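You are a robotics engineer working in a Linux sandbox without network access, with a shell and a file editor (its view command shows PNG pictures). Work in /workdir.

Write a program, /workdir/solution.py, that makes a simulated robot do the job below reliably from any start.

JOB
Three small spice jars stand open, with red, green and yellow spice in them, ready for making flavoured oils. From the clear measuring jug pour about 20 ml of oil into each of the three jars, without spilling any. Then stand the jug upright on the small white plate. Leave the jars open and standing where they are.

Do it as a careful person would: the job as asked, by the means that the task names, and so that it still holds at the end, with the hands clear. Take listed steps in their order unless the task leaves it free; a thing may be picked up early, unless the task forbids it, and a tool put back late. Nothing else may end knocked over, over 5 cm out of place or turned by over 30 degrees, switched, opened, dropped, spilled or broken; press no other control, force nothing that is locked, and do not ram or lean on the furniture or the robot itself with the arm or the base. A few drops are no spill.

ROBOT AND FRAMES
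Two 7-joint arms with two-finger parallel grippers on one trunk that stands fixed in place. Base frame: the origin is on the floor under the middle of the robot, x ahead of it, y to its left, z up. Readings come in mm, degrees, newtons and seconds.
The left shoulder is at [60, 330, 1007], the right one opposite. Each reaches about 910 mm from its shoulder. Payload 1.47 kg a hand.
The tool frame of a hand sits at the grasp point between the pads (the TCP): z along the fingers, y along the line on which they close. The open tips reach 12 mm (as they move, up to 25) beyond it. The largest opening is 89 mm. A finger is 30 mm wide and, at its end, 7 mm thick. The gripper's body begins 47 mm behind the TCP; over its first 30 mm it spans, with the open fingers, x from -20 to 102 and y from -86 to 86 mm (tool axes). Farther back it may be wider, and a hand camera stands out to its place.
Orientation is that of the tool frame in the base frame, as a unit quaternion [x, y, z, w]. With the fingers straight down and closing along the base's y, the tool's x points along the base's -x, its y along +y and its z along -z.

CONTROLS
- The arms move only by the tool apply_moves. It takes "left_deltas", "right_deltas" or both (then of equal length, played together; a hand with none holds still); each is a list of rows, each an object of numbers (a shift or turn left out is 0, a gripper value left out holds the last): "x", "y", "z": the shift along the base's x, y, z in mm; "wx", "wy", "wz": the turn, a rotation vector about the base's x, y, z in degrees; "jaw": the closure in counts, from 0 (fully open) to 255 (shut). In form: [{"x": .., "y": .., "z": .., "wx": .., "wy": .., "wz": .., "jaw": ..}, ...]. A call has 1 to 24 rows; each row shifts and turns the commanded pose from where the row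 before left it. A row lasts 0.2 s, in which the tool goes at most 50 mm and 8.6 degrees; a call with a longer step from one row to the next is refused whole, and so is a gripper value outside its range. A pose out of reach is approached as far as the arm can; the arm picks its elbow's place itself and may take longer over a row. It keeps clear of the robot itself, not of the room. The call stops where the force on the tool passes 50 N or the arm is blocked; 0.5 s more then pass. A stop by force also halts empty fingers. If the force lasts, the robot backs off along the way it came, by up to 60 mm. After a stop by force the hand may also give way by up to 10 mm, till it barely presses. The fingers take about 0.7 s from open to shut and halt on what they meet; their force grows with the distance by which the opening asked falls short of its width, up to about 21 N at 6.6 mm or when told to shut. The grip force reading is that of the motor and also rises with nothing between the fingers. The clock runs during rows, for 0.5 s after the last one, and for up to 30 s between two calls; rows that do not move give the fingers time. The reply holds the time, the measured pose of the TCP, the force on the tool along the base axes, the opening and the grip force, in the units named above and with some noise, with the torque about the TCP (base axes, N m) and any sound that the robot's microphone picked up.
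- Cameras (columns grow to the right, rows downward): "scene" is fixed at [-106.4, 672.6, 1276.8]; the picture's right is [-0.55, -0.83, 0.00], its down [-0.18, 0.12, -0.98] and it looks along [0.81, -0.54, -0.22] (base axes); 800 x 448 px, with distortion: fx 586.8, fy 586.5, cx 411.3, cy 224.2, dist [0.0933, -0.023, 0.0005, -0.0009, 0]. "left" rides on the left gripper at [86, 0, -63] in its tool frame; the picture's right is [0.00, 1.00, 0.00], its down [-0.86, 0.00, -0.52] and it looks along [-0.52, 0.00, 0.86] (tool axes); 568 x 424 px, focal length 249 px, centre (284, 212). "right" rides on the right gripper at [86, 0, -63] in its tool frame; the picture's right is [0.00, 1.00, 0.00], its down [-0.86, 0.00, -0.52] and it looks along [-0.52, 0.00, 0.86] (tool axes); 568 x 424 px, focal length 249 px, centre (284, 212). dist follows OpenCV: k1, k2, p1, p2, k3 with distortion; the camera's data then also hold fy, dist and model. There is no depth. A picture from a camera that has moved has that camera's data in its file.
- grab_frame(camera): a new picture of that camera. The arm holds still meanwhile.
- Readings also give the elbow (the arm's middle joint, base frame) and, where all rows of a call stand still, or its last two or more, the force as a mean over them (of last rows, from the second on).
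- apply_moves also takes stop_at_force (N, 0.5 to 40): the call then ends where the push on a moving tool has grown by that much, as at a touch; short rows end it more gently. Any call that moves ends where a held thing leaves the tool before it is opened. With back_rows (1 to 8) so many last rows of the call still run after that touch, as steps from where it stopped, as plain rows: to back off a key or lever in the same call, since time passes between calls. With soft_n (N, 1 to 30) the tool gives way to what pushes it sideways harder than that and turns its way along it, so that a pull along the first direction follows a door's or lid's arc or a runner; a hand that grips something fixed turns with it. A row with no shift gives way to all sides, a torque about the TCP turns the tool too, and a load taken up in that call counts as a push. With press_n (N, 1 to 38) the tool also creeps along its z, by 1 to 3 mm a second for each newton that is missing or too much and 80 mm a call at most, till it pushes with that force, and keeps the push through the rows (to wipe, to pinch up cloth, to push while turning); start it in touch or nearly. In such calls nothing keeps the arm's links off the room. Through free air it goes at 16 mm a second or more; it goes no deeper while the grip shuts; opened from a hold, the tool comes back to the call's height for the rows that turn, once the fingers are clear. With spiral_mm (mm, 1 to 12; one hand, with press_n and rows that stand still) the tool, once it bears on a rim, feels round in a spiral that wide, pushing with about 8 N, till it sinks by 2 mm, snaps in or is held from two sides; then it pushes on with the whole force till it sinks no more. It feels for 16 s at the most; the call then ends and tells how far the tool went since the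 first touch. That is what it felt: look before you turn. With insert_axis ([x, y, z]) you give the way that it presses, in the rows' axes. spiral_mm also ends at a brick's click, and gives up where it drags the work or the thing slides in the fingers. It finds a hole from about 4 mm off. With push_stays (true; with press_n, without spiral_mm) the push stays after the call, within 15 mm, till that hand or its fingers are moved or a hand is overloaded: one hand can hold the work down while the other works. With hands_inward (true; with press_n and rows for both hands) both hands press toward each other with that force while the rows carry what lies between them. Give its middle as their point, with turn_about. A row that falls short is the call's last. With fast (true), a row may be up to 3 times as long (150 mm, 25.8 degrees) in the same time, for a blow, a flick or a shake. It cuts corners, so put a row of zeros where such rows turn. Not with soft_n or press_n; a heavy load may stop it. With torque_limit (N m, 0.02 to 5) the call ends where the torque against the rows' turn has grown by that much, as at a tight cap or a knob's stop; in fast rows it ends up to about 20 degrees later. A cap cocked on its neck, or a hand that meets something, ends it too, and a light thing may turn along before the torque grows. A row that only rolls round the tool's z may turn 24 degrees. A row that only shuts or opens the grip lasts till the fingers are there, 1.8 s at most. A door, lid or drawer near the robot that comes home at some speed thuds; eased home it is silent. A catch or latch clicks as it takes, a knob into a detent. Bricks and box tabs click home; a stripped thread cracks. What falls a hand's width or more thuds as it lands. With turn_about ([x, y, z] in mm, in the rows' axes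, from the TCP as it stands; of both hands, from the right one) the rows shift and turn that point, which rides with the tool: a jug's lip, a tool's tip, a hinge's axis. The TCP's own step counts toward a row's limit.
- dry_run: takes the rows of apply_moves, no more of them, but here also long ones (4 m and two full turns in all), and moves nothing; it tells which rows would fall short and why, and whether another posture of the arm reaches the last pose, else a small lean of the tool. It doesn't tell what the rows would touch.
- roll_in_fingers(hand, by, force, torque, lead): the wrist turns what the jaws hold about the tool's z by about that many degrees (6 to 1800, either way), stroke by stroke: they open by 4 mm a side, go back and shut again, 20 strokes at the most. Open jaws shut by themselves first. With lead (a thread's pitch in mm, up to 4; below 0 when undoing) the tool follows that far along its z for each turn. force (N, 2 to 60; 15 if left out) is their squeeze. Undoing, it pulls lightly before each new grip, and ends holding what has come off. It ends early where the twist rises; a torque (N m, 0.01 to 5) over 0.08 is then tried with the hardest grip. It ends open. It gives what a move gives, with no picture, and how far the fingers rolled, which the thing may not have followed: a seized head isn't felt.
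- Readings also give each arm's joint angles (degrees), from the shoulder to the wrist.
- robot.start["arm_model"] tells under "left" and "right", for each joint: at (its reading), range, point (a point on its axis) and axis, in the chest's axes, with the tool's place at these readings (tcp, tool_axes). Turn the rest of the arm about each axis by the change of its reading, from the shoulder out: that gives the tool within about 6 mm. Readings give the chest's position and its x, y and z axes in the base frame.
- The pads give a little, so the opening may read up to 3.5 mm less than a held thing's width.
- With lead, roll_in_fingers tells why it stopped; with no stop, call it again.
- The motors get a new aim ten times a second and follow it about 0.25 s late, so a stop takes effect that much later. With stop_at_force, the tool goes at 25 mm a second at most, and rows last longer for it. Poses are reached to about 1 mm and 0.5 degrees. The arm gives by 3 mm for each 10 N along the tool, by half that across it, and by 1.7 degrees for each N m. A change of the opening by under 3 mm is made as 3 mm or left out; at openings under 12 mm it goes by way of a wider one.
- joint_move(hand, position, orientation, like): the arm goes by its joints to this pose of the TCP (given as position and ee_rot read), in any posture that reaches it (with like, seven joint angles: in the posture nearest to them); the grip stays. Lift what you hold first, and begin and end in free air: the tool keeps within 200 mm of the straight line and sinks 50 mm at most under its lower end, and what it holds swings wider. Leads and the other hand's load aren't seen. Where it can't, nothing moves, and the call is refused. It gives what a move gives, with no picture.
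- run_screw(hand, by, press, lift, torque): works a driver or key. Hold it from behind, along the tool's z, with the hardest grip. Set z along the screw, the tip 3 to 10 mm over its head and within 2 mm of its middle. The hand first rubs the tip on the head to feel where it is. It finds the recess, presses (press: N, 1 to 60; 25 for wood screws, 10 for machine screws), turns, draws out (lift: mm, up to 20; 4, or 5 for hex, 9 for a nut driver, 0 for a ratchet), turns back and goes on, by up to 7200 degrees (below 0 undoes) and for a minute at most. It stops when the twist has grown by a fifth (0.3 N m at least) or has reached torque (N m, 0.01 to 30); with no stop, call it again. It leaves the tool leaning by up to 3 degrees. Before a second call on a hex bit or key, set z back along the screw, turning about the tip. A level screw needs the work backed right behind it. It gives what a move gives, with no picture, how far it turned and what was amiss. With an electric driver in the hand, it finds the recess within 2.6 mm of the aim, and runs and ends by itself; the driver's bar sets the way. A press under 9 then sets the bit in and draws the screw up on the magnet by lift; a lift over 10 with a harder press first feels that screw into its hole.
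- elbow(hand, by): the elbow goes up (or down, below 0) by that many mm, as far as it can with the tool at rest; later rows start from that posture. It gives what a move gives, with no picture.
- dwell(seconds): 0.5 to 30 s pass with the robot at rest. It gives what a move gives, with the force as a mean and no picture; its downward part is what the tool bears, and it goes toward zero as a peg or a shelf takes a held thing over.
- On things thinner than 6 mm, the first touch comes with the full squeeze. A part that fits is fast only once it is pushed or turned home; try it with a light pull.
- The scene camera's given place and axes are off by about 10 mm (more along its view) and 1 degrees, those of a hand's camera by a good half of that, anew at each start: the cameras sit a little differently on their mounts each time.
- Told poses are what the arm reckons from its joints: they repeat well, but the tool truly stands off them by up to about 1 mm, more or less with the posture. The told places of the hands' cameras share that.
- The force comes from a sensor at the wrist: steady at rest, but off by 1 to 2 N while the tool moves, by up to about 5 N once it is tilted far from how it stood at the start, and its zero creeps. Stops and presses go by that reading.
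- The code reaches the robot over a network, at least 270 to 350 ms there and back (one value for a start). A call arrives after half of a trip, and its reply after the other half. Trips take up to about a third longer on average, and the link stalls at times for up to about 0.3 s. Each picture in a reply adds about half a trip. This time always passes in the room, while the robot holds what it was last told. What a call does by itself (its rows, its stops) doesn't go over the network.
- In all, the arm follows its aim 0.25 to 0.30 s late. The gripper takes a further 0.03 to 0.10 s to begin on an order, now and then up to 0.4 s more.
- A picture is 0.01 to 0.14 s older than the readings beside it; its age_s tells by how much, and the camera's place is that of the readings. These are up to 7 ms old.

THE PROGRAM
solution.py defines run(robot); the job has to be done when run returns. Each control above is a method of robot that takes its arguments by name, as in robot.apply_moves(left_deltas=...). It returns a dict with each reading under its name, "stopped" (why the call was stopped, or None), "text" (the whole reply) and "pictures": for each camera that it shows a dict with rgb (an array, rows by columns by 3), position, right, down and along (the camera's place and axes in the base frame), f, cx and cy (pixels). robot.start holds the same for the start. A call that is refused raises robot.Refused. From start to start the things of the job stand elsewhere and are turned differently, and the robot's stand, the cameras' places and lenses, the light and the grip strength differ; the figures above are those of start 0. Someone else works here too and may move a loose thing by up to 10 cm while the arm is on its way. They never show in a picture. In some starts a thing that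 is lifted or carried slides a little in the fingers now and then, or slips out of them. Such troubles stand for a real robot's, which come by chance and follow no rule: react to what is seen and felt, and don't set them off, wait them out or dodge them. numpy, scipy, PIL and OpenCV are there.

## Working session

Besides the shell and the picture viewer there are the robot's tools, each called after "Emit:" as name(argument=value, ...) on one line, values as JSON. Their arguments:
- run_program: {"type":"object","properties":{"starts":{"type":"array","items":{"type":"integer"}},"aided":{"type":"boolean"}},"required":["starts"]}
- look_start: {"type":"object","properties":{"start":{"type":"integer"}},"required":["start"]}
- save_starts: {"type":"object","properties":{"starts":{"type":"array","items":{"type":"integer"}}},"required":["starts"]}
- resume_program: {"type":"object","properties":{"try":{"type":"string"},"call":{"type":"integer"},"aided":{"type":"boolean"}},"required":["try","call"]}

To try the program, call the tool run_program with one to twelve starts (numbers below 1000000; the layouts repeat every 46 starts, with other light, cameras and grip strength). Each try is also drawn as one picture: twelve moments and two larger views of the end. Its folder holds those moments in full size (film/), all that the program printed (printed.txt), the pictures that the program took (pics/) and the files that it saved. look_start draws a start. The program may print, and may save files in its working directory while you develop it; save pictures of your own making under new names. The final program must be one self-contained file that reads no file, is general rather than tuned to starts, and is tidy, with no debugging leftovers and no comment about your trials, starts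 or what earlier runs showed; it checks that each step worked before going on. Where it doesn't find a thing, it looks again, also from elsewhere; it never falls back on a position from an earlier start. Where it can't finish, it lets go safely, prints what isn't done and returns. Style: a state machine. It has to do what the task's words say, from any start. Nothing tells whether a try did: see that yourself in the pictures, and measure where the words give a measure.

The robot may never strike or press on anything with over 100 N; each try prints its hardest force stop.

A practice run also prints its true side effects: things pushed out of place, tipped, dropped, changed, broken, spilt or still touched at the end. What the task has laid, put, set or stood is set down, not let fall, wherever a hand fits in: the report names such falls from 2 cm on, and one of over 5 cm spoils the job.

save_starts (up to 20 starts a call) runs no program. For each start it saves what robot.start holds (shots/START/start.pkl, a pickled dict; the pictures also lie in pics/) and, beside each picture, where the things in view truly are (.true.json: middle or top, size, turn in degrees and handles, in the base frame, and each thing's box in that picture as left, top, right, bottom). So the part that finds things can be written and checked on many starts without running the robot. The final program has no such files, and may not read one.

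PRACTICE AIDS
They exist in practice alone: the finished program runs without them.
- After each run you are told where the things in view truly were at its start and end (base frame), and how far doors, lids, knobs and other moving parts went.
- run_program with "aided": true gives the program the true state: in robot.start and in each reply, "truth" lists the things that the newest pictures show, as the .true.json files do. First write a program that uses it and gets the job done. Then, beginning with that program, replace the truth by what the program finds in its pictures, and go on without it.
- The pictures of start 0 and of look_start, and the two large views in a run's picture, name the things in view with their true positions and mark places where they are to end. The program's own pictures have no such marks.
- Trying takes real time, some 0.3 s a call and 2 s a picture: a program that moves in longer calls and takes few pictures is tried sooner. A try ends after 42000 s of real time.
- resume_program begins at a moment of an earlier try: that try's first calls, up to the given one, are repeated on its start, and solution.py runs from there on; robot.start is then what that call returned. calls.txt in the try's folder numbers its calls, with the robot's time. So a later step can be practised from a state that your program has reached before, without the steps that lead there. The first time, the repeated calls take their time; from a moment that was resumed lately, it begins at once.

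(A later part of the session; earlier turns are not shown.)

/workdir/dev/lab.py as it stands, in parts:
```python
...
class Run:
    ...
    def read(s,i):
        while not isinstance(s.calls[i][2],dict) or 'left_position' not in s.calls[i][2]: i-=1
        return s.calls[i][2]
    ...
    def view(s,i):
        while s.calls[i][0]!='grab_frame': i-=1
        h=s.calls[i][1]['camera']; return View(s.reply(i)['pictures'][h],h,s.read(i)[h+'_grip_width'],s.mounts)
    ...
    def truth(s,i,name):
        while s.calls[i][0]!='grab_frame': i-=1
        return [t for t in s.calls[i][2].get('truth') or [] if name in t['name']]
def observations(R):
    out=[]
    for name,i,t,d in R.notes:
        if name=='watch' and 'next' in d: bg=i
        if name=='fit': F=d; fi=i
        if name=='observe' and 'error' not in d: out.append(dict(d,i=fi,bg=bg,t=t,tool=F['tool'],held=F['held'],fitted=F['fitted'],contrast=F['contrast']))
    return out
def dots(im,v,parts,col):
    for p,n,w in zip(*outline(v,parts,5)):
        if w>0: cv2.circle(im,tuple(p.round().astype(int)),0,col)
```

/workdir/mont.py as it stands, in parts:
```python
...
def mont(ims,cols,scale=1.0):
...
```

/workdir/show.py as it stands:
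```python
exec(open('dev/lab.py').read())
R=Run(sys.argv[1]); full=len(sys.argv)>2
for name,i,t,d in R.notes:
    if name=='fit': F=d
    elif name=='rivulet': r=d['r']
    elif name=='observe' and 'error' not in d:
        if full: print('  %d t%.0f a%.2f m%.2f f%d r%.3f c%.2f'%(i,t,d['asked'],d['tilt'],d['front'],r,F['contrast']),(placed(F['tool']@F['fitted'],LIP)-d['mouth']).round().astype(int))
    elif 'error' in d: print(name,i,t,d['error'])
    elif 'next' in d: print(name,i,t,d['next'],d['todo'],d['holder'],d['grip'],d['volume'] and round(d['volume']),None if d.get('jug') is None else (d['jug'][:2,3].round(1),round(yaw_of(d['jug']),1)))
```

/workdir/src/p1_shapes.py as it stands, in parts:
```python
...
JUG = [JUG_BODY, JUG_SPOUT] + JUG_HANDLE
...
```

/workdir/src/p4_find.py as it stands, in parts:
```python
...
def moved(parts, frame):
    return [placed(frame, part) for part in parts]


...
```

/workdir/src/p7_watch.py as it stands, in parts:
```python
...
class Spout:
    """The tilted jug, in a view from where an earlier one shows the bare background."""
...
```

```bash
cd /workdir && python3 aim.py $(ls runs | grep 033) 2>&1 | cut -c1-220
```

```text
0 r1 t129 n18 view(-2,55,207) | fit [-1 -7] r1 c0.14 true [-1 -9 -8] dt1.2 yaw-2 | fit [-3 -6] r-1 c0.18 true [-1 -8 -7] dt0.5 yaw-5 run@ 12 f113 th67.5
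0 r1 t240 n7 view(-2,39,210) | fit [ 0 -5] r-1 c0.09 true [ 0 -8 -8] dt1.0 yaw-5 | fit [ 0 -5] r-1 c0.13 true [-1 -9 -7] dt0.9 yaw-8 run@ 2 f108 th69.1
0 l1 t380 n7 view(-44,54,197) | fit [-2  0] r0 c0.07 true [ 1 -1  0] dt-0.0 yaw1 | fit [-2  0] r0 c0.07 true [ 0 -1  1] dt0.6 yaw2 run@ 2 f114 th70.4
10 l0 t177 n14 view(-10,46,234) | fit [-2 -1] r1 c0.11 true [ 0 -2 -1] dt0.2 yaw-0 | fit [-1  0] r1 c0.15 true [ 1 -1 -1] dt-0.1 yaw1 run@ 8 f110 th70.1
10 l0 t269 n7 view(-13,53,208) | fit [-1  1] r0 c0.18 true [ 1 -1 -1] dt-0.1 yaw0 | fit [-2  1] r-1 c0.17 true [ 1 -1 -1] dt0.4 yaw-0 run@ 2 f111 th71.6
10 l0 t333 n7 view(-28,39,208) | fit [-1  1] r-4 c0.09 true [ 1 -2 -4] dt0.3 yaw-2 | fit [2 0] r-1 c0.08 true [ 0 -2 -4] dt0.5 yaw-2 run@ 2 f115 th73.5
12 l0 t175 n22 view(-1,55,206) | fit [1 3] r0 c0.15 true [ 0 -1  0] dt0.2 yaw-0 | fit [1 3] r0 c0.17 true [ 0 -1  1] dt0.7 yaw-0 run@ 16 f109 th69.3
12 l0 t308 n7 view(-1,47,229) | fit [1 3] r1 c0.10 true [ 0 -1  0] dt0.2 yaw0 | fit [1 2] r0 c0.11 true [ 0 -1  1] dt0.7 yaw0 run@ 2 f110 th71.3
12 l0 t372 n7 view(-16,55,204) | fit [1 2] r1 c0.11 true [ 0 -1  0] dt1.0 yaw0 | fit [1 2] r-0 c0.10 true [ 0 -2  0] dt1.0 yaw1 run@ 2 f110 th73.0
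14 l0 t182 n20 view(0,53,210) | fit [0 3] r-0 c0.09 true [-1  0 -1] dt0.8 yaw-1 | fit [0 3] r-1 c0.10 true [-1  0  0] dt0.7 yaw-1 run@ 14 f113 th69.3
14 l0 t306 n7 view(0,53,211) | fit [-6 -4] r12 c0.07 true [ -1  -9 -12] dt1.0 yaw6 | fit [-11  -9] r6 c0.07 true [  0  -9 -12] dt0.1 yaw11 run@ 7 f120 th70.9
14 l0 t371 n7 view(-10,44,236) | fit [-11   3] r4 c0.08 true [  0  -8 -12] dt1.1 yaw7 | fit [-10 -10] r9 c0.12 true [ -1  -8 -13] dt0.2 yaw17 run@ 2 f108 th72.8
15 l0 t130 n17 view(16,55,208) | fit [0 2] r-1 c0.13 true [-1  1  0] dt0.2 yaw-1 | fit [0 2] r0 c0.14 true [1 2 0] dt0.7 yaw-1 run@ 11 f108 th68.3
15 l0 t244 n7 view(1,45,237) | fit [2 2] r1 c0.14 true [ 1  3 -2] dt1.2 yaw2 | fit [1 3] r-0 c0.14 true [ 0  2 -1] dt0.6 yaw2 run@ 2 f109 th70.4
15 r1 t383 n7 view(29,40,200) | fit [  0 -14] r4 c0.13 true [ 1 -9 -4] dt-0.3 yaw-1 | fit [  0 -12] r-4 c0.18 true [ 0 -6 -5] dt-0.4 yaw-13 run@ 2 f110 th72.4
17 l1 t125 n14 view(-12,45,220) | fit [0 1] r1 c0.09 true [ 1  0 -1] dt0.5 yaw1 | fit [0 3] r2 c0.10 true [ 0 -1 -1] dt-0.2 yaw2 run@ 8 f107 th68.2
17 l1 t232 n7 view(-45,52,194) | fit [-1  1] r-0 c0.07 true [-1 -1 -1] dt0.4 yaw2 | fit [1 2] r2 c0.09 true [ 0 -1 -1] dt0.5 yaw2 run@ 2 f111 th69.5
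17 l0 t357 n7 view(0,53,192) | fit [-1  1] r1 c0.09 true [0 0 0] dt0.2 yaw2 | fit [-2  1] r1 c0.11 true [ 0  0 -1] dt0.6 yaw5 run@ 2 f108 th71.4
18 l0 t131 n17 view(1,55,207) | fit [-7 -2] r3 c0.12 true [ 0 -7 -5] dt0.3 yaw7 | fit [-7 -9] r5 c0.13 true [ -1  -7 -11] dt0.3 yaw13 run@ 11 f108 th71.7
18 l0 t244 n7 view(0,55,206) | fit [-6 -8] r6 c0.13 true [ -1  -7 -10] dt0.1 yaw9 | fit [-7 -7] r4 c0.11 true [ -2  -7 -10] dt0.2 yaw13 run@ 2 f111 th73.8
18 l0 t353 n7 view(14,55,206) | fit [-2 -7] r4 c0.01 true [  3 -19 -24] dt3.2 yaw20 | fit [-19 -18] r15 c0.22 true [ -1 -13 -19] dt-0.0 yaw28 run@ 2 f115 th76.0
32 l0 t126 n16 view(2,53,213) | fit [-2 -3] r9 c0.09 true [-1 -8 -6] dt-0.2 yaw8 | fit [ -7 -11] r5 c0.13 true [ -1  -6 -12] dt0.7 yaw11 run@ 10 f105 th69.3
32 l0 t293 n7 view(-13,53,211) | fit [-5 -7] r3 c0.11 true [ -1  -7 -11] dt-0.4 yaw6 | fit [-6 -9] r3 c0.15 true [ -1  -8 -10] dt-0.1 yaw13 run@ 2 f107 th71.1
32 l0 t363 n7 view(-28,39,217) | fit [-7 -7] r4 c0.12 true [ -1  -7 -12] dt-0.0 yaw8 | fit [ -8 -10] r6 c0.09 true [ -1  -7 -11] dt0.2 yaw15 run@ 2 f118 th72.8
5 l0 t175 n39 view(14,39,208) | fit [-10  -2] r3 c0.03 true [  1  -9 -11] dt0.2 yaw8 | fit [-4  2] r0 c0.02 true [  0  -8 -10] dt-0.1 yaw46 run@ 39 f83 th86.1
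5 l0 t384 n10 view(14,40,203) | fit [-15   0] r5 c0.02 true [  0  -8 -14] dt1.3 yaw7 | fit [-5  1] r1 c0.01 true [  0 -11 -15] dt0.2 yaw7 run@ 10 f75 th85.8
5 l0 t465 n9 view(14,40,204) | fit [-18   0] r6 c0.02 true [  1 -12 -18] dt1.8 yaw1 | fit [-12  -1] r2 c0.02 true [  0 -12 -16] dt0.4 yaw10 run@ 9 f63 th83.6
6 l0 t179 n14 view(-9,43,226) | fit [-1  0] r1 c0.09 true [ 0 -1 -1] dt0.3 yaw-0 | fit [-1  0] r2 c0.10 true [ 0 -1  0] dt0.6 yaw3 run@ 8 f106 th68.4
6 l0 t278 n7 view(2,51,200) | fit [-1  0] r2 c0.12 true [-1 -1  0] dt0.2 yaw3 | fit [-1 -1] r2 c0.14 true [ 0 -1 -1] dt0.1 yaw4 run@ 2 f107 th69.9
6 l0 t348 n7 view(3,50,202) | fit [-1 -1] r2 c0.15 true [ 1 -2  0] dt0.2 yaw4 | fit [-1  0] r2 c0.12 true [ 1 -1  0] dt0.3 yaw5 run@ 2 f112 th71.7
8 r1 t139 n13 view(13,40,207) | fit [-6 -8] r0 c0.14 true [ 1 -8 -7] dt0.2 yaw-1 | fit [-6 -7] r0 c0.18 true [ 0 -8 -6] dt0.6 yaw-2 run@ 7 f114 th70.4
8 r1 t234 n7 view(13,53,210) | fit [ -3 -11] r-2 c0.03 true [  0 -11  -5] dt0.9 yaw-3 | fit [-5 -9] r-6 c0.04 true [  0 -11  -5] dt0.1 yaw-6 run@ 3 f114 th71.9
8 r1 t303 n7 view(-17,53,212) | fit [ 11 -15] r-1 c0.19 true [  0  -6 -11] dt2.0 yaw-6 | fit [ 1 -9] r-18 c0.21 true [  0  -6 -10] dt-0.1 yaw-27 run@ 2 f111 th74.1
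9 l0 t118 n14 view(2,45,225) | fit [-6 -1] r2 c0.09 true [ 0 -6 -3] dt0.4 yaw5 | fit [-7 -8] r4 c0.09 true [-1 -6 -9] dt0.7 yaw11 run@ 8 f109 th70.3
9 l0 t218 n7 view(3,54,199) | fit [-10 -13] r6 c0.11 true [ -1  -9 -12] dt-0.1 yaw9 | fit [-10 -13] r6 c0.13 true [ -1  -8 -13] dt0.7 yaw17 run@ 2 f113 th72.3
9 l0 t341 n7 view(2,53,201) | fit [-7 -6] r5 c0.16 true [ 0 -9 -8] dt0.1 yaw9 | fit [-6 -8] r7 c0.16 true [ 0 -9 -8] dt0.9 yaw23 run@ 2 f110 th74.1
```

```bash
cd /workdir && python3 show.py 033_start5 1 | cut -c1-150 | head -80
```

```text
survey 28 55.6 FIND_JUG ['red', 'green', 'yellow'] None None None (array([572., 392.]), np.float64(-0.0))
find_jug 36 71.2 GRASP ['red', 'green', 'yellow'] None None None (array([568.2, 391.9]), np.float64(2.6))
grasp 46 93.0 CHOOSE ['red', 'green', 'yellow'] left 4 None None
choose 46 93.0 SET_ASIDE ['red', 'green', 'yellow'] left 4 None None
set_aside 55 116.0 FIND_JUG ['red', 'green', 'yellow'] None 4 None (array([500.2, 200.6]), np.float64(-0.1))
find_jug 63 125.2 GRASP ['red', 'green', 'yellow'] None 4 None (array([499.6, 197.7]), np.float64(-0.6))
grasp 73 145.7 CHOOSE ['red', 'green', 'yellow'] left 0 None None
choose 73 145.7 APPROACH ['red', 'green', 'yellow'] left 0 None None
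approach 75 154.7 WATCH ['red', 'green', 'yellow'] left 0 None None
watch 80 164.3 POUR ['red', 'green', 'yellow'] left 0 None NoneTraceback (most recent call last):
  File "/workdir/show.py", line 7, in <module>
    if full: print('  %d t%.0f a%.2f m%.2f f%d r%.3f c%.2f'%(i,t,d['asked'],d['tilt'],d['front'],r,F['contrast']),(placed(F['tool']@F['fitted'],LIP)-d['mouth']).round().astype(int))
                                                                                                 ^
NameError: name 'r' is not defined. Did you mean: 'R'?
```

```bash
cd /workdir && sed -i 's/^R=Run(sys.argv\[1\]);/r=0; R=Run(sys.argv[1]);/' show.py && cat > obs.py <<'EOF'
exec(open('dev/lab.py').read())
out=[]
for a in sys.argv[1:]:
    d,ii=a.split(':'); R=Run(d); O=observations(R)
    for i in ii.split(','):
        o=O[int(i)]; v=R.view(o['i']); s=Spout(v,R.view(o['bg']),o['tool'],o['held'])
        im=cv2.cvtColor(np.uint8(np.clip(100+s.haze*110*s.sure,0,255)),8)
        dots(im,v,moved(JUG[:2],o['tool']@o['held']),(0,255,0)); dots(im,v,moved(JUG[:2],o['tool']@o['fitted']),(0,0,255))
        out.append(np.vstack([v.rgb[:380,:,::-1],im[:380]]))
cv2.imwrite('v/a.png',mont(out,min(3,len(out))))
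EOF
python3 obs.py 033_start5:3 033_start14:21 033_start32:0
```

```text
(no output)
```

View /workdir/v/a.png

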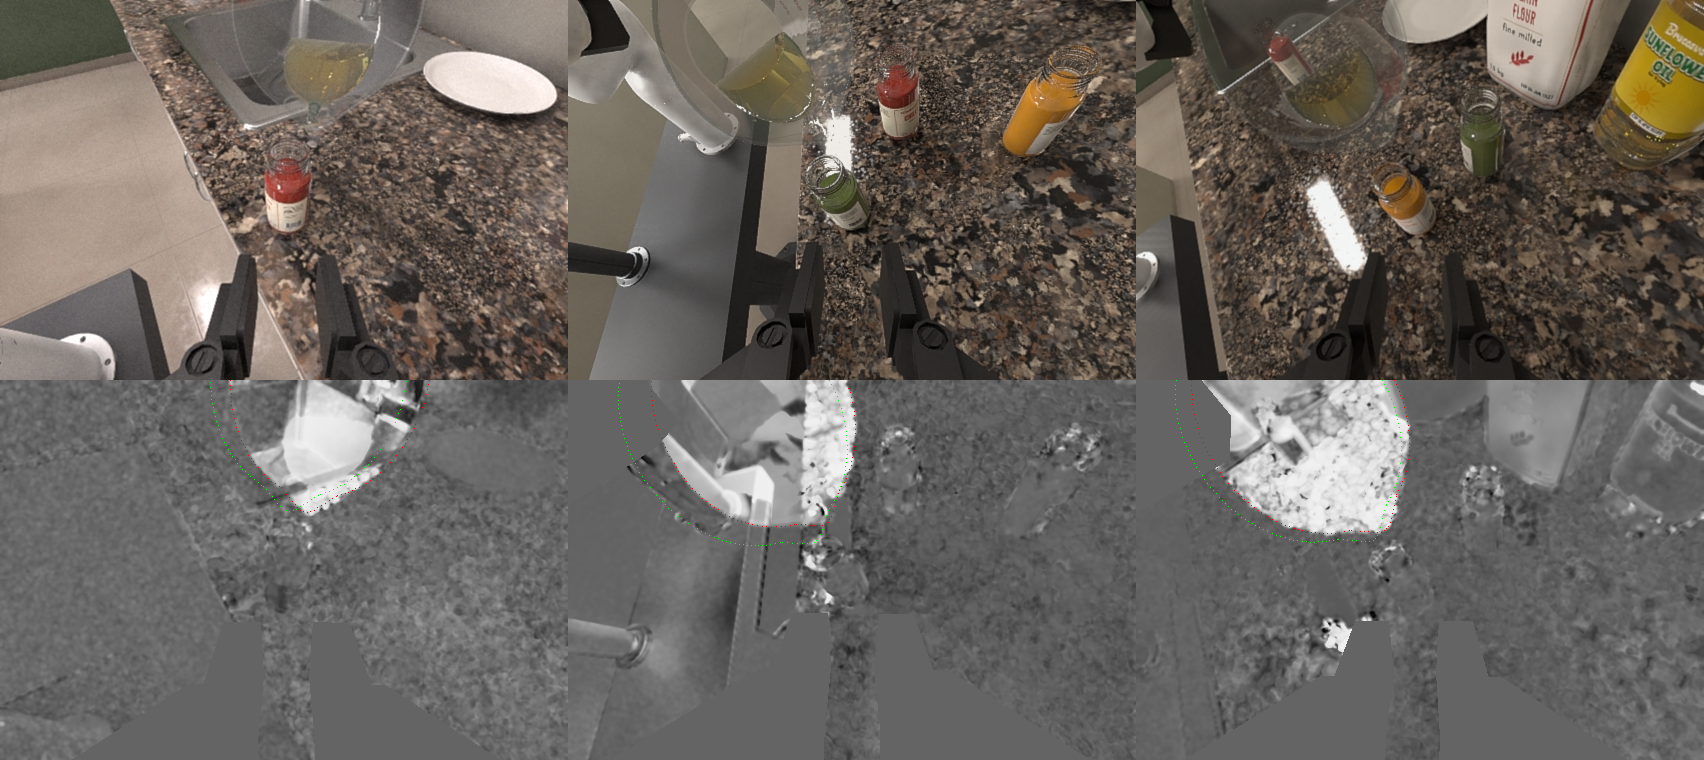

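```bash
cd /workdir && cat > t37.py <<'EOF'
exec(open('dev/lab.py').read())
R=Run('033_start32'); O=observations(R)
for i in (40,O[0]['i'],O[-1]['i']):
    print(R.truth(i,'jug'))
print([ (c[0],len(c[2].get('truth') or [])) for c in R.calls[60:80]])
EOF
python3 t37.py
```

```text
[{'name': 'measuring jug', 'centre': [487.0, 254.0, 982.0], 'size': [173.0, 120.0, 145.0], 'yaw': 74.0, 'tilt': 0, 'foot_top_z': [910.0, 1055.0], 'handles': [[509.0, 332.0, 990.0]]}]
[{'name': 'measuring jug', 'centre': [720.0, 64.0, 1068.0], 'size': [173.0, 120.0, 145.0], 'yaw': 98.0, 'tilt': 58, 'foot_top_z': [953.0, 1183.0], 'handles': [[714.0, 100.0, 1140.0]]}]
[{'name': 'measuring jug', 'centre': [635.0, 390.0, 1082.0], 'size': [173.0, 120.0, 145.0], 'yaw': 130.0, 'tilt': 73, 'foot_top_z': [975.0, 1189.0], 'handles': [[623.0, 403.0, 1161.0]]}]
[('apply_moves', 16), ('dwell', 16), ('grab_frame', 16), ('apply_moves', 16), ('apply_moves', 16), ('dwell', 16), ('grab_frame', 16), ('apply_moves', 16), ('dwell', 16), ('grab_frame', 16), ('apply_moves', 16), ('dwell', 16), ('grab_frame', 16), ('apply_moves', 16), ('dwell', 16), ('grab_frame', 16), ('apply_moves', 16), ('dwell', 16), ('grab_frame', 16), ('apply_moves', 16)]
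```

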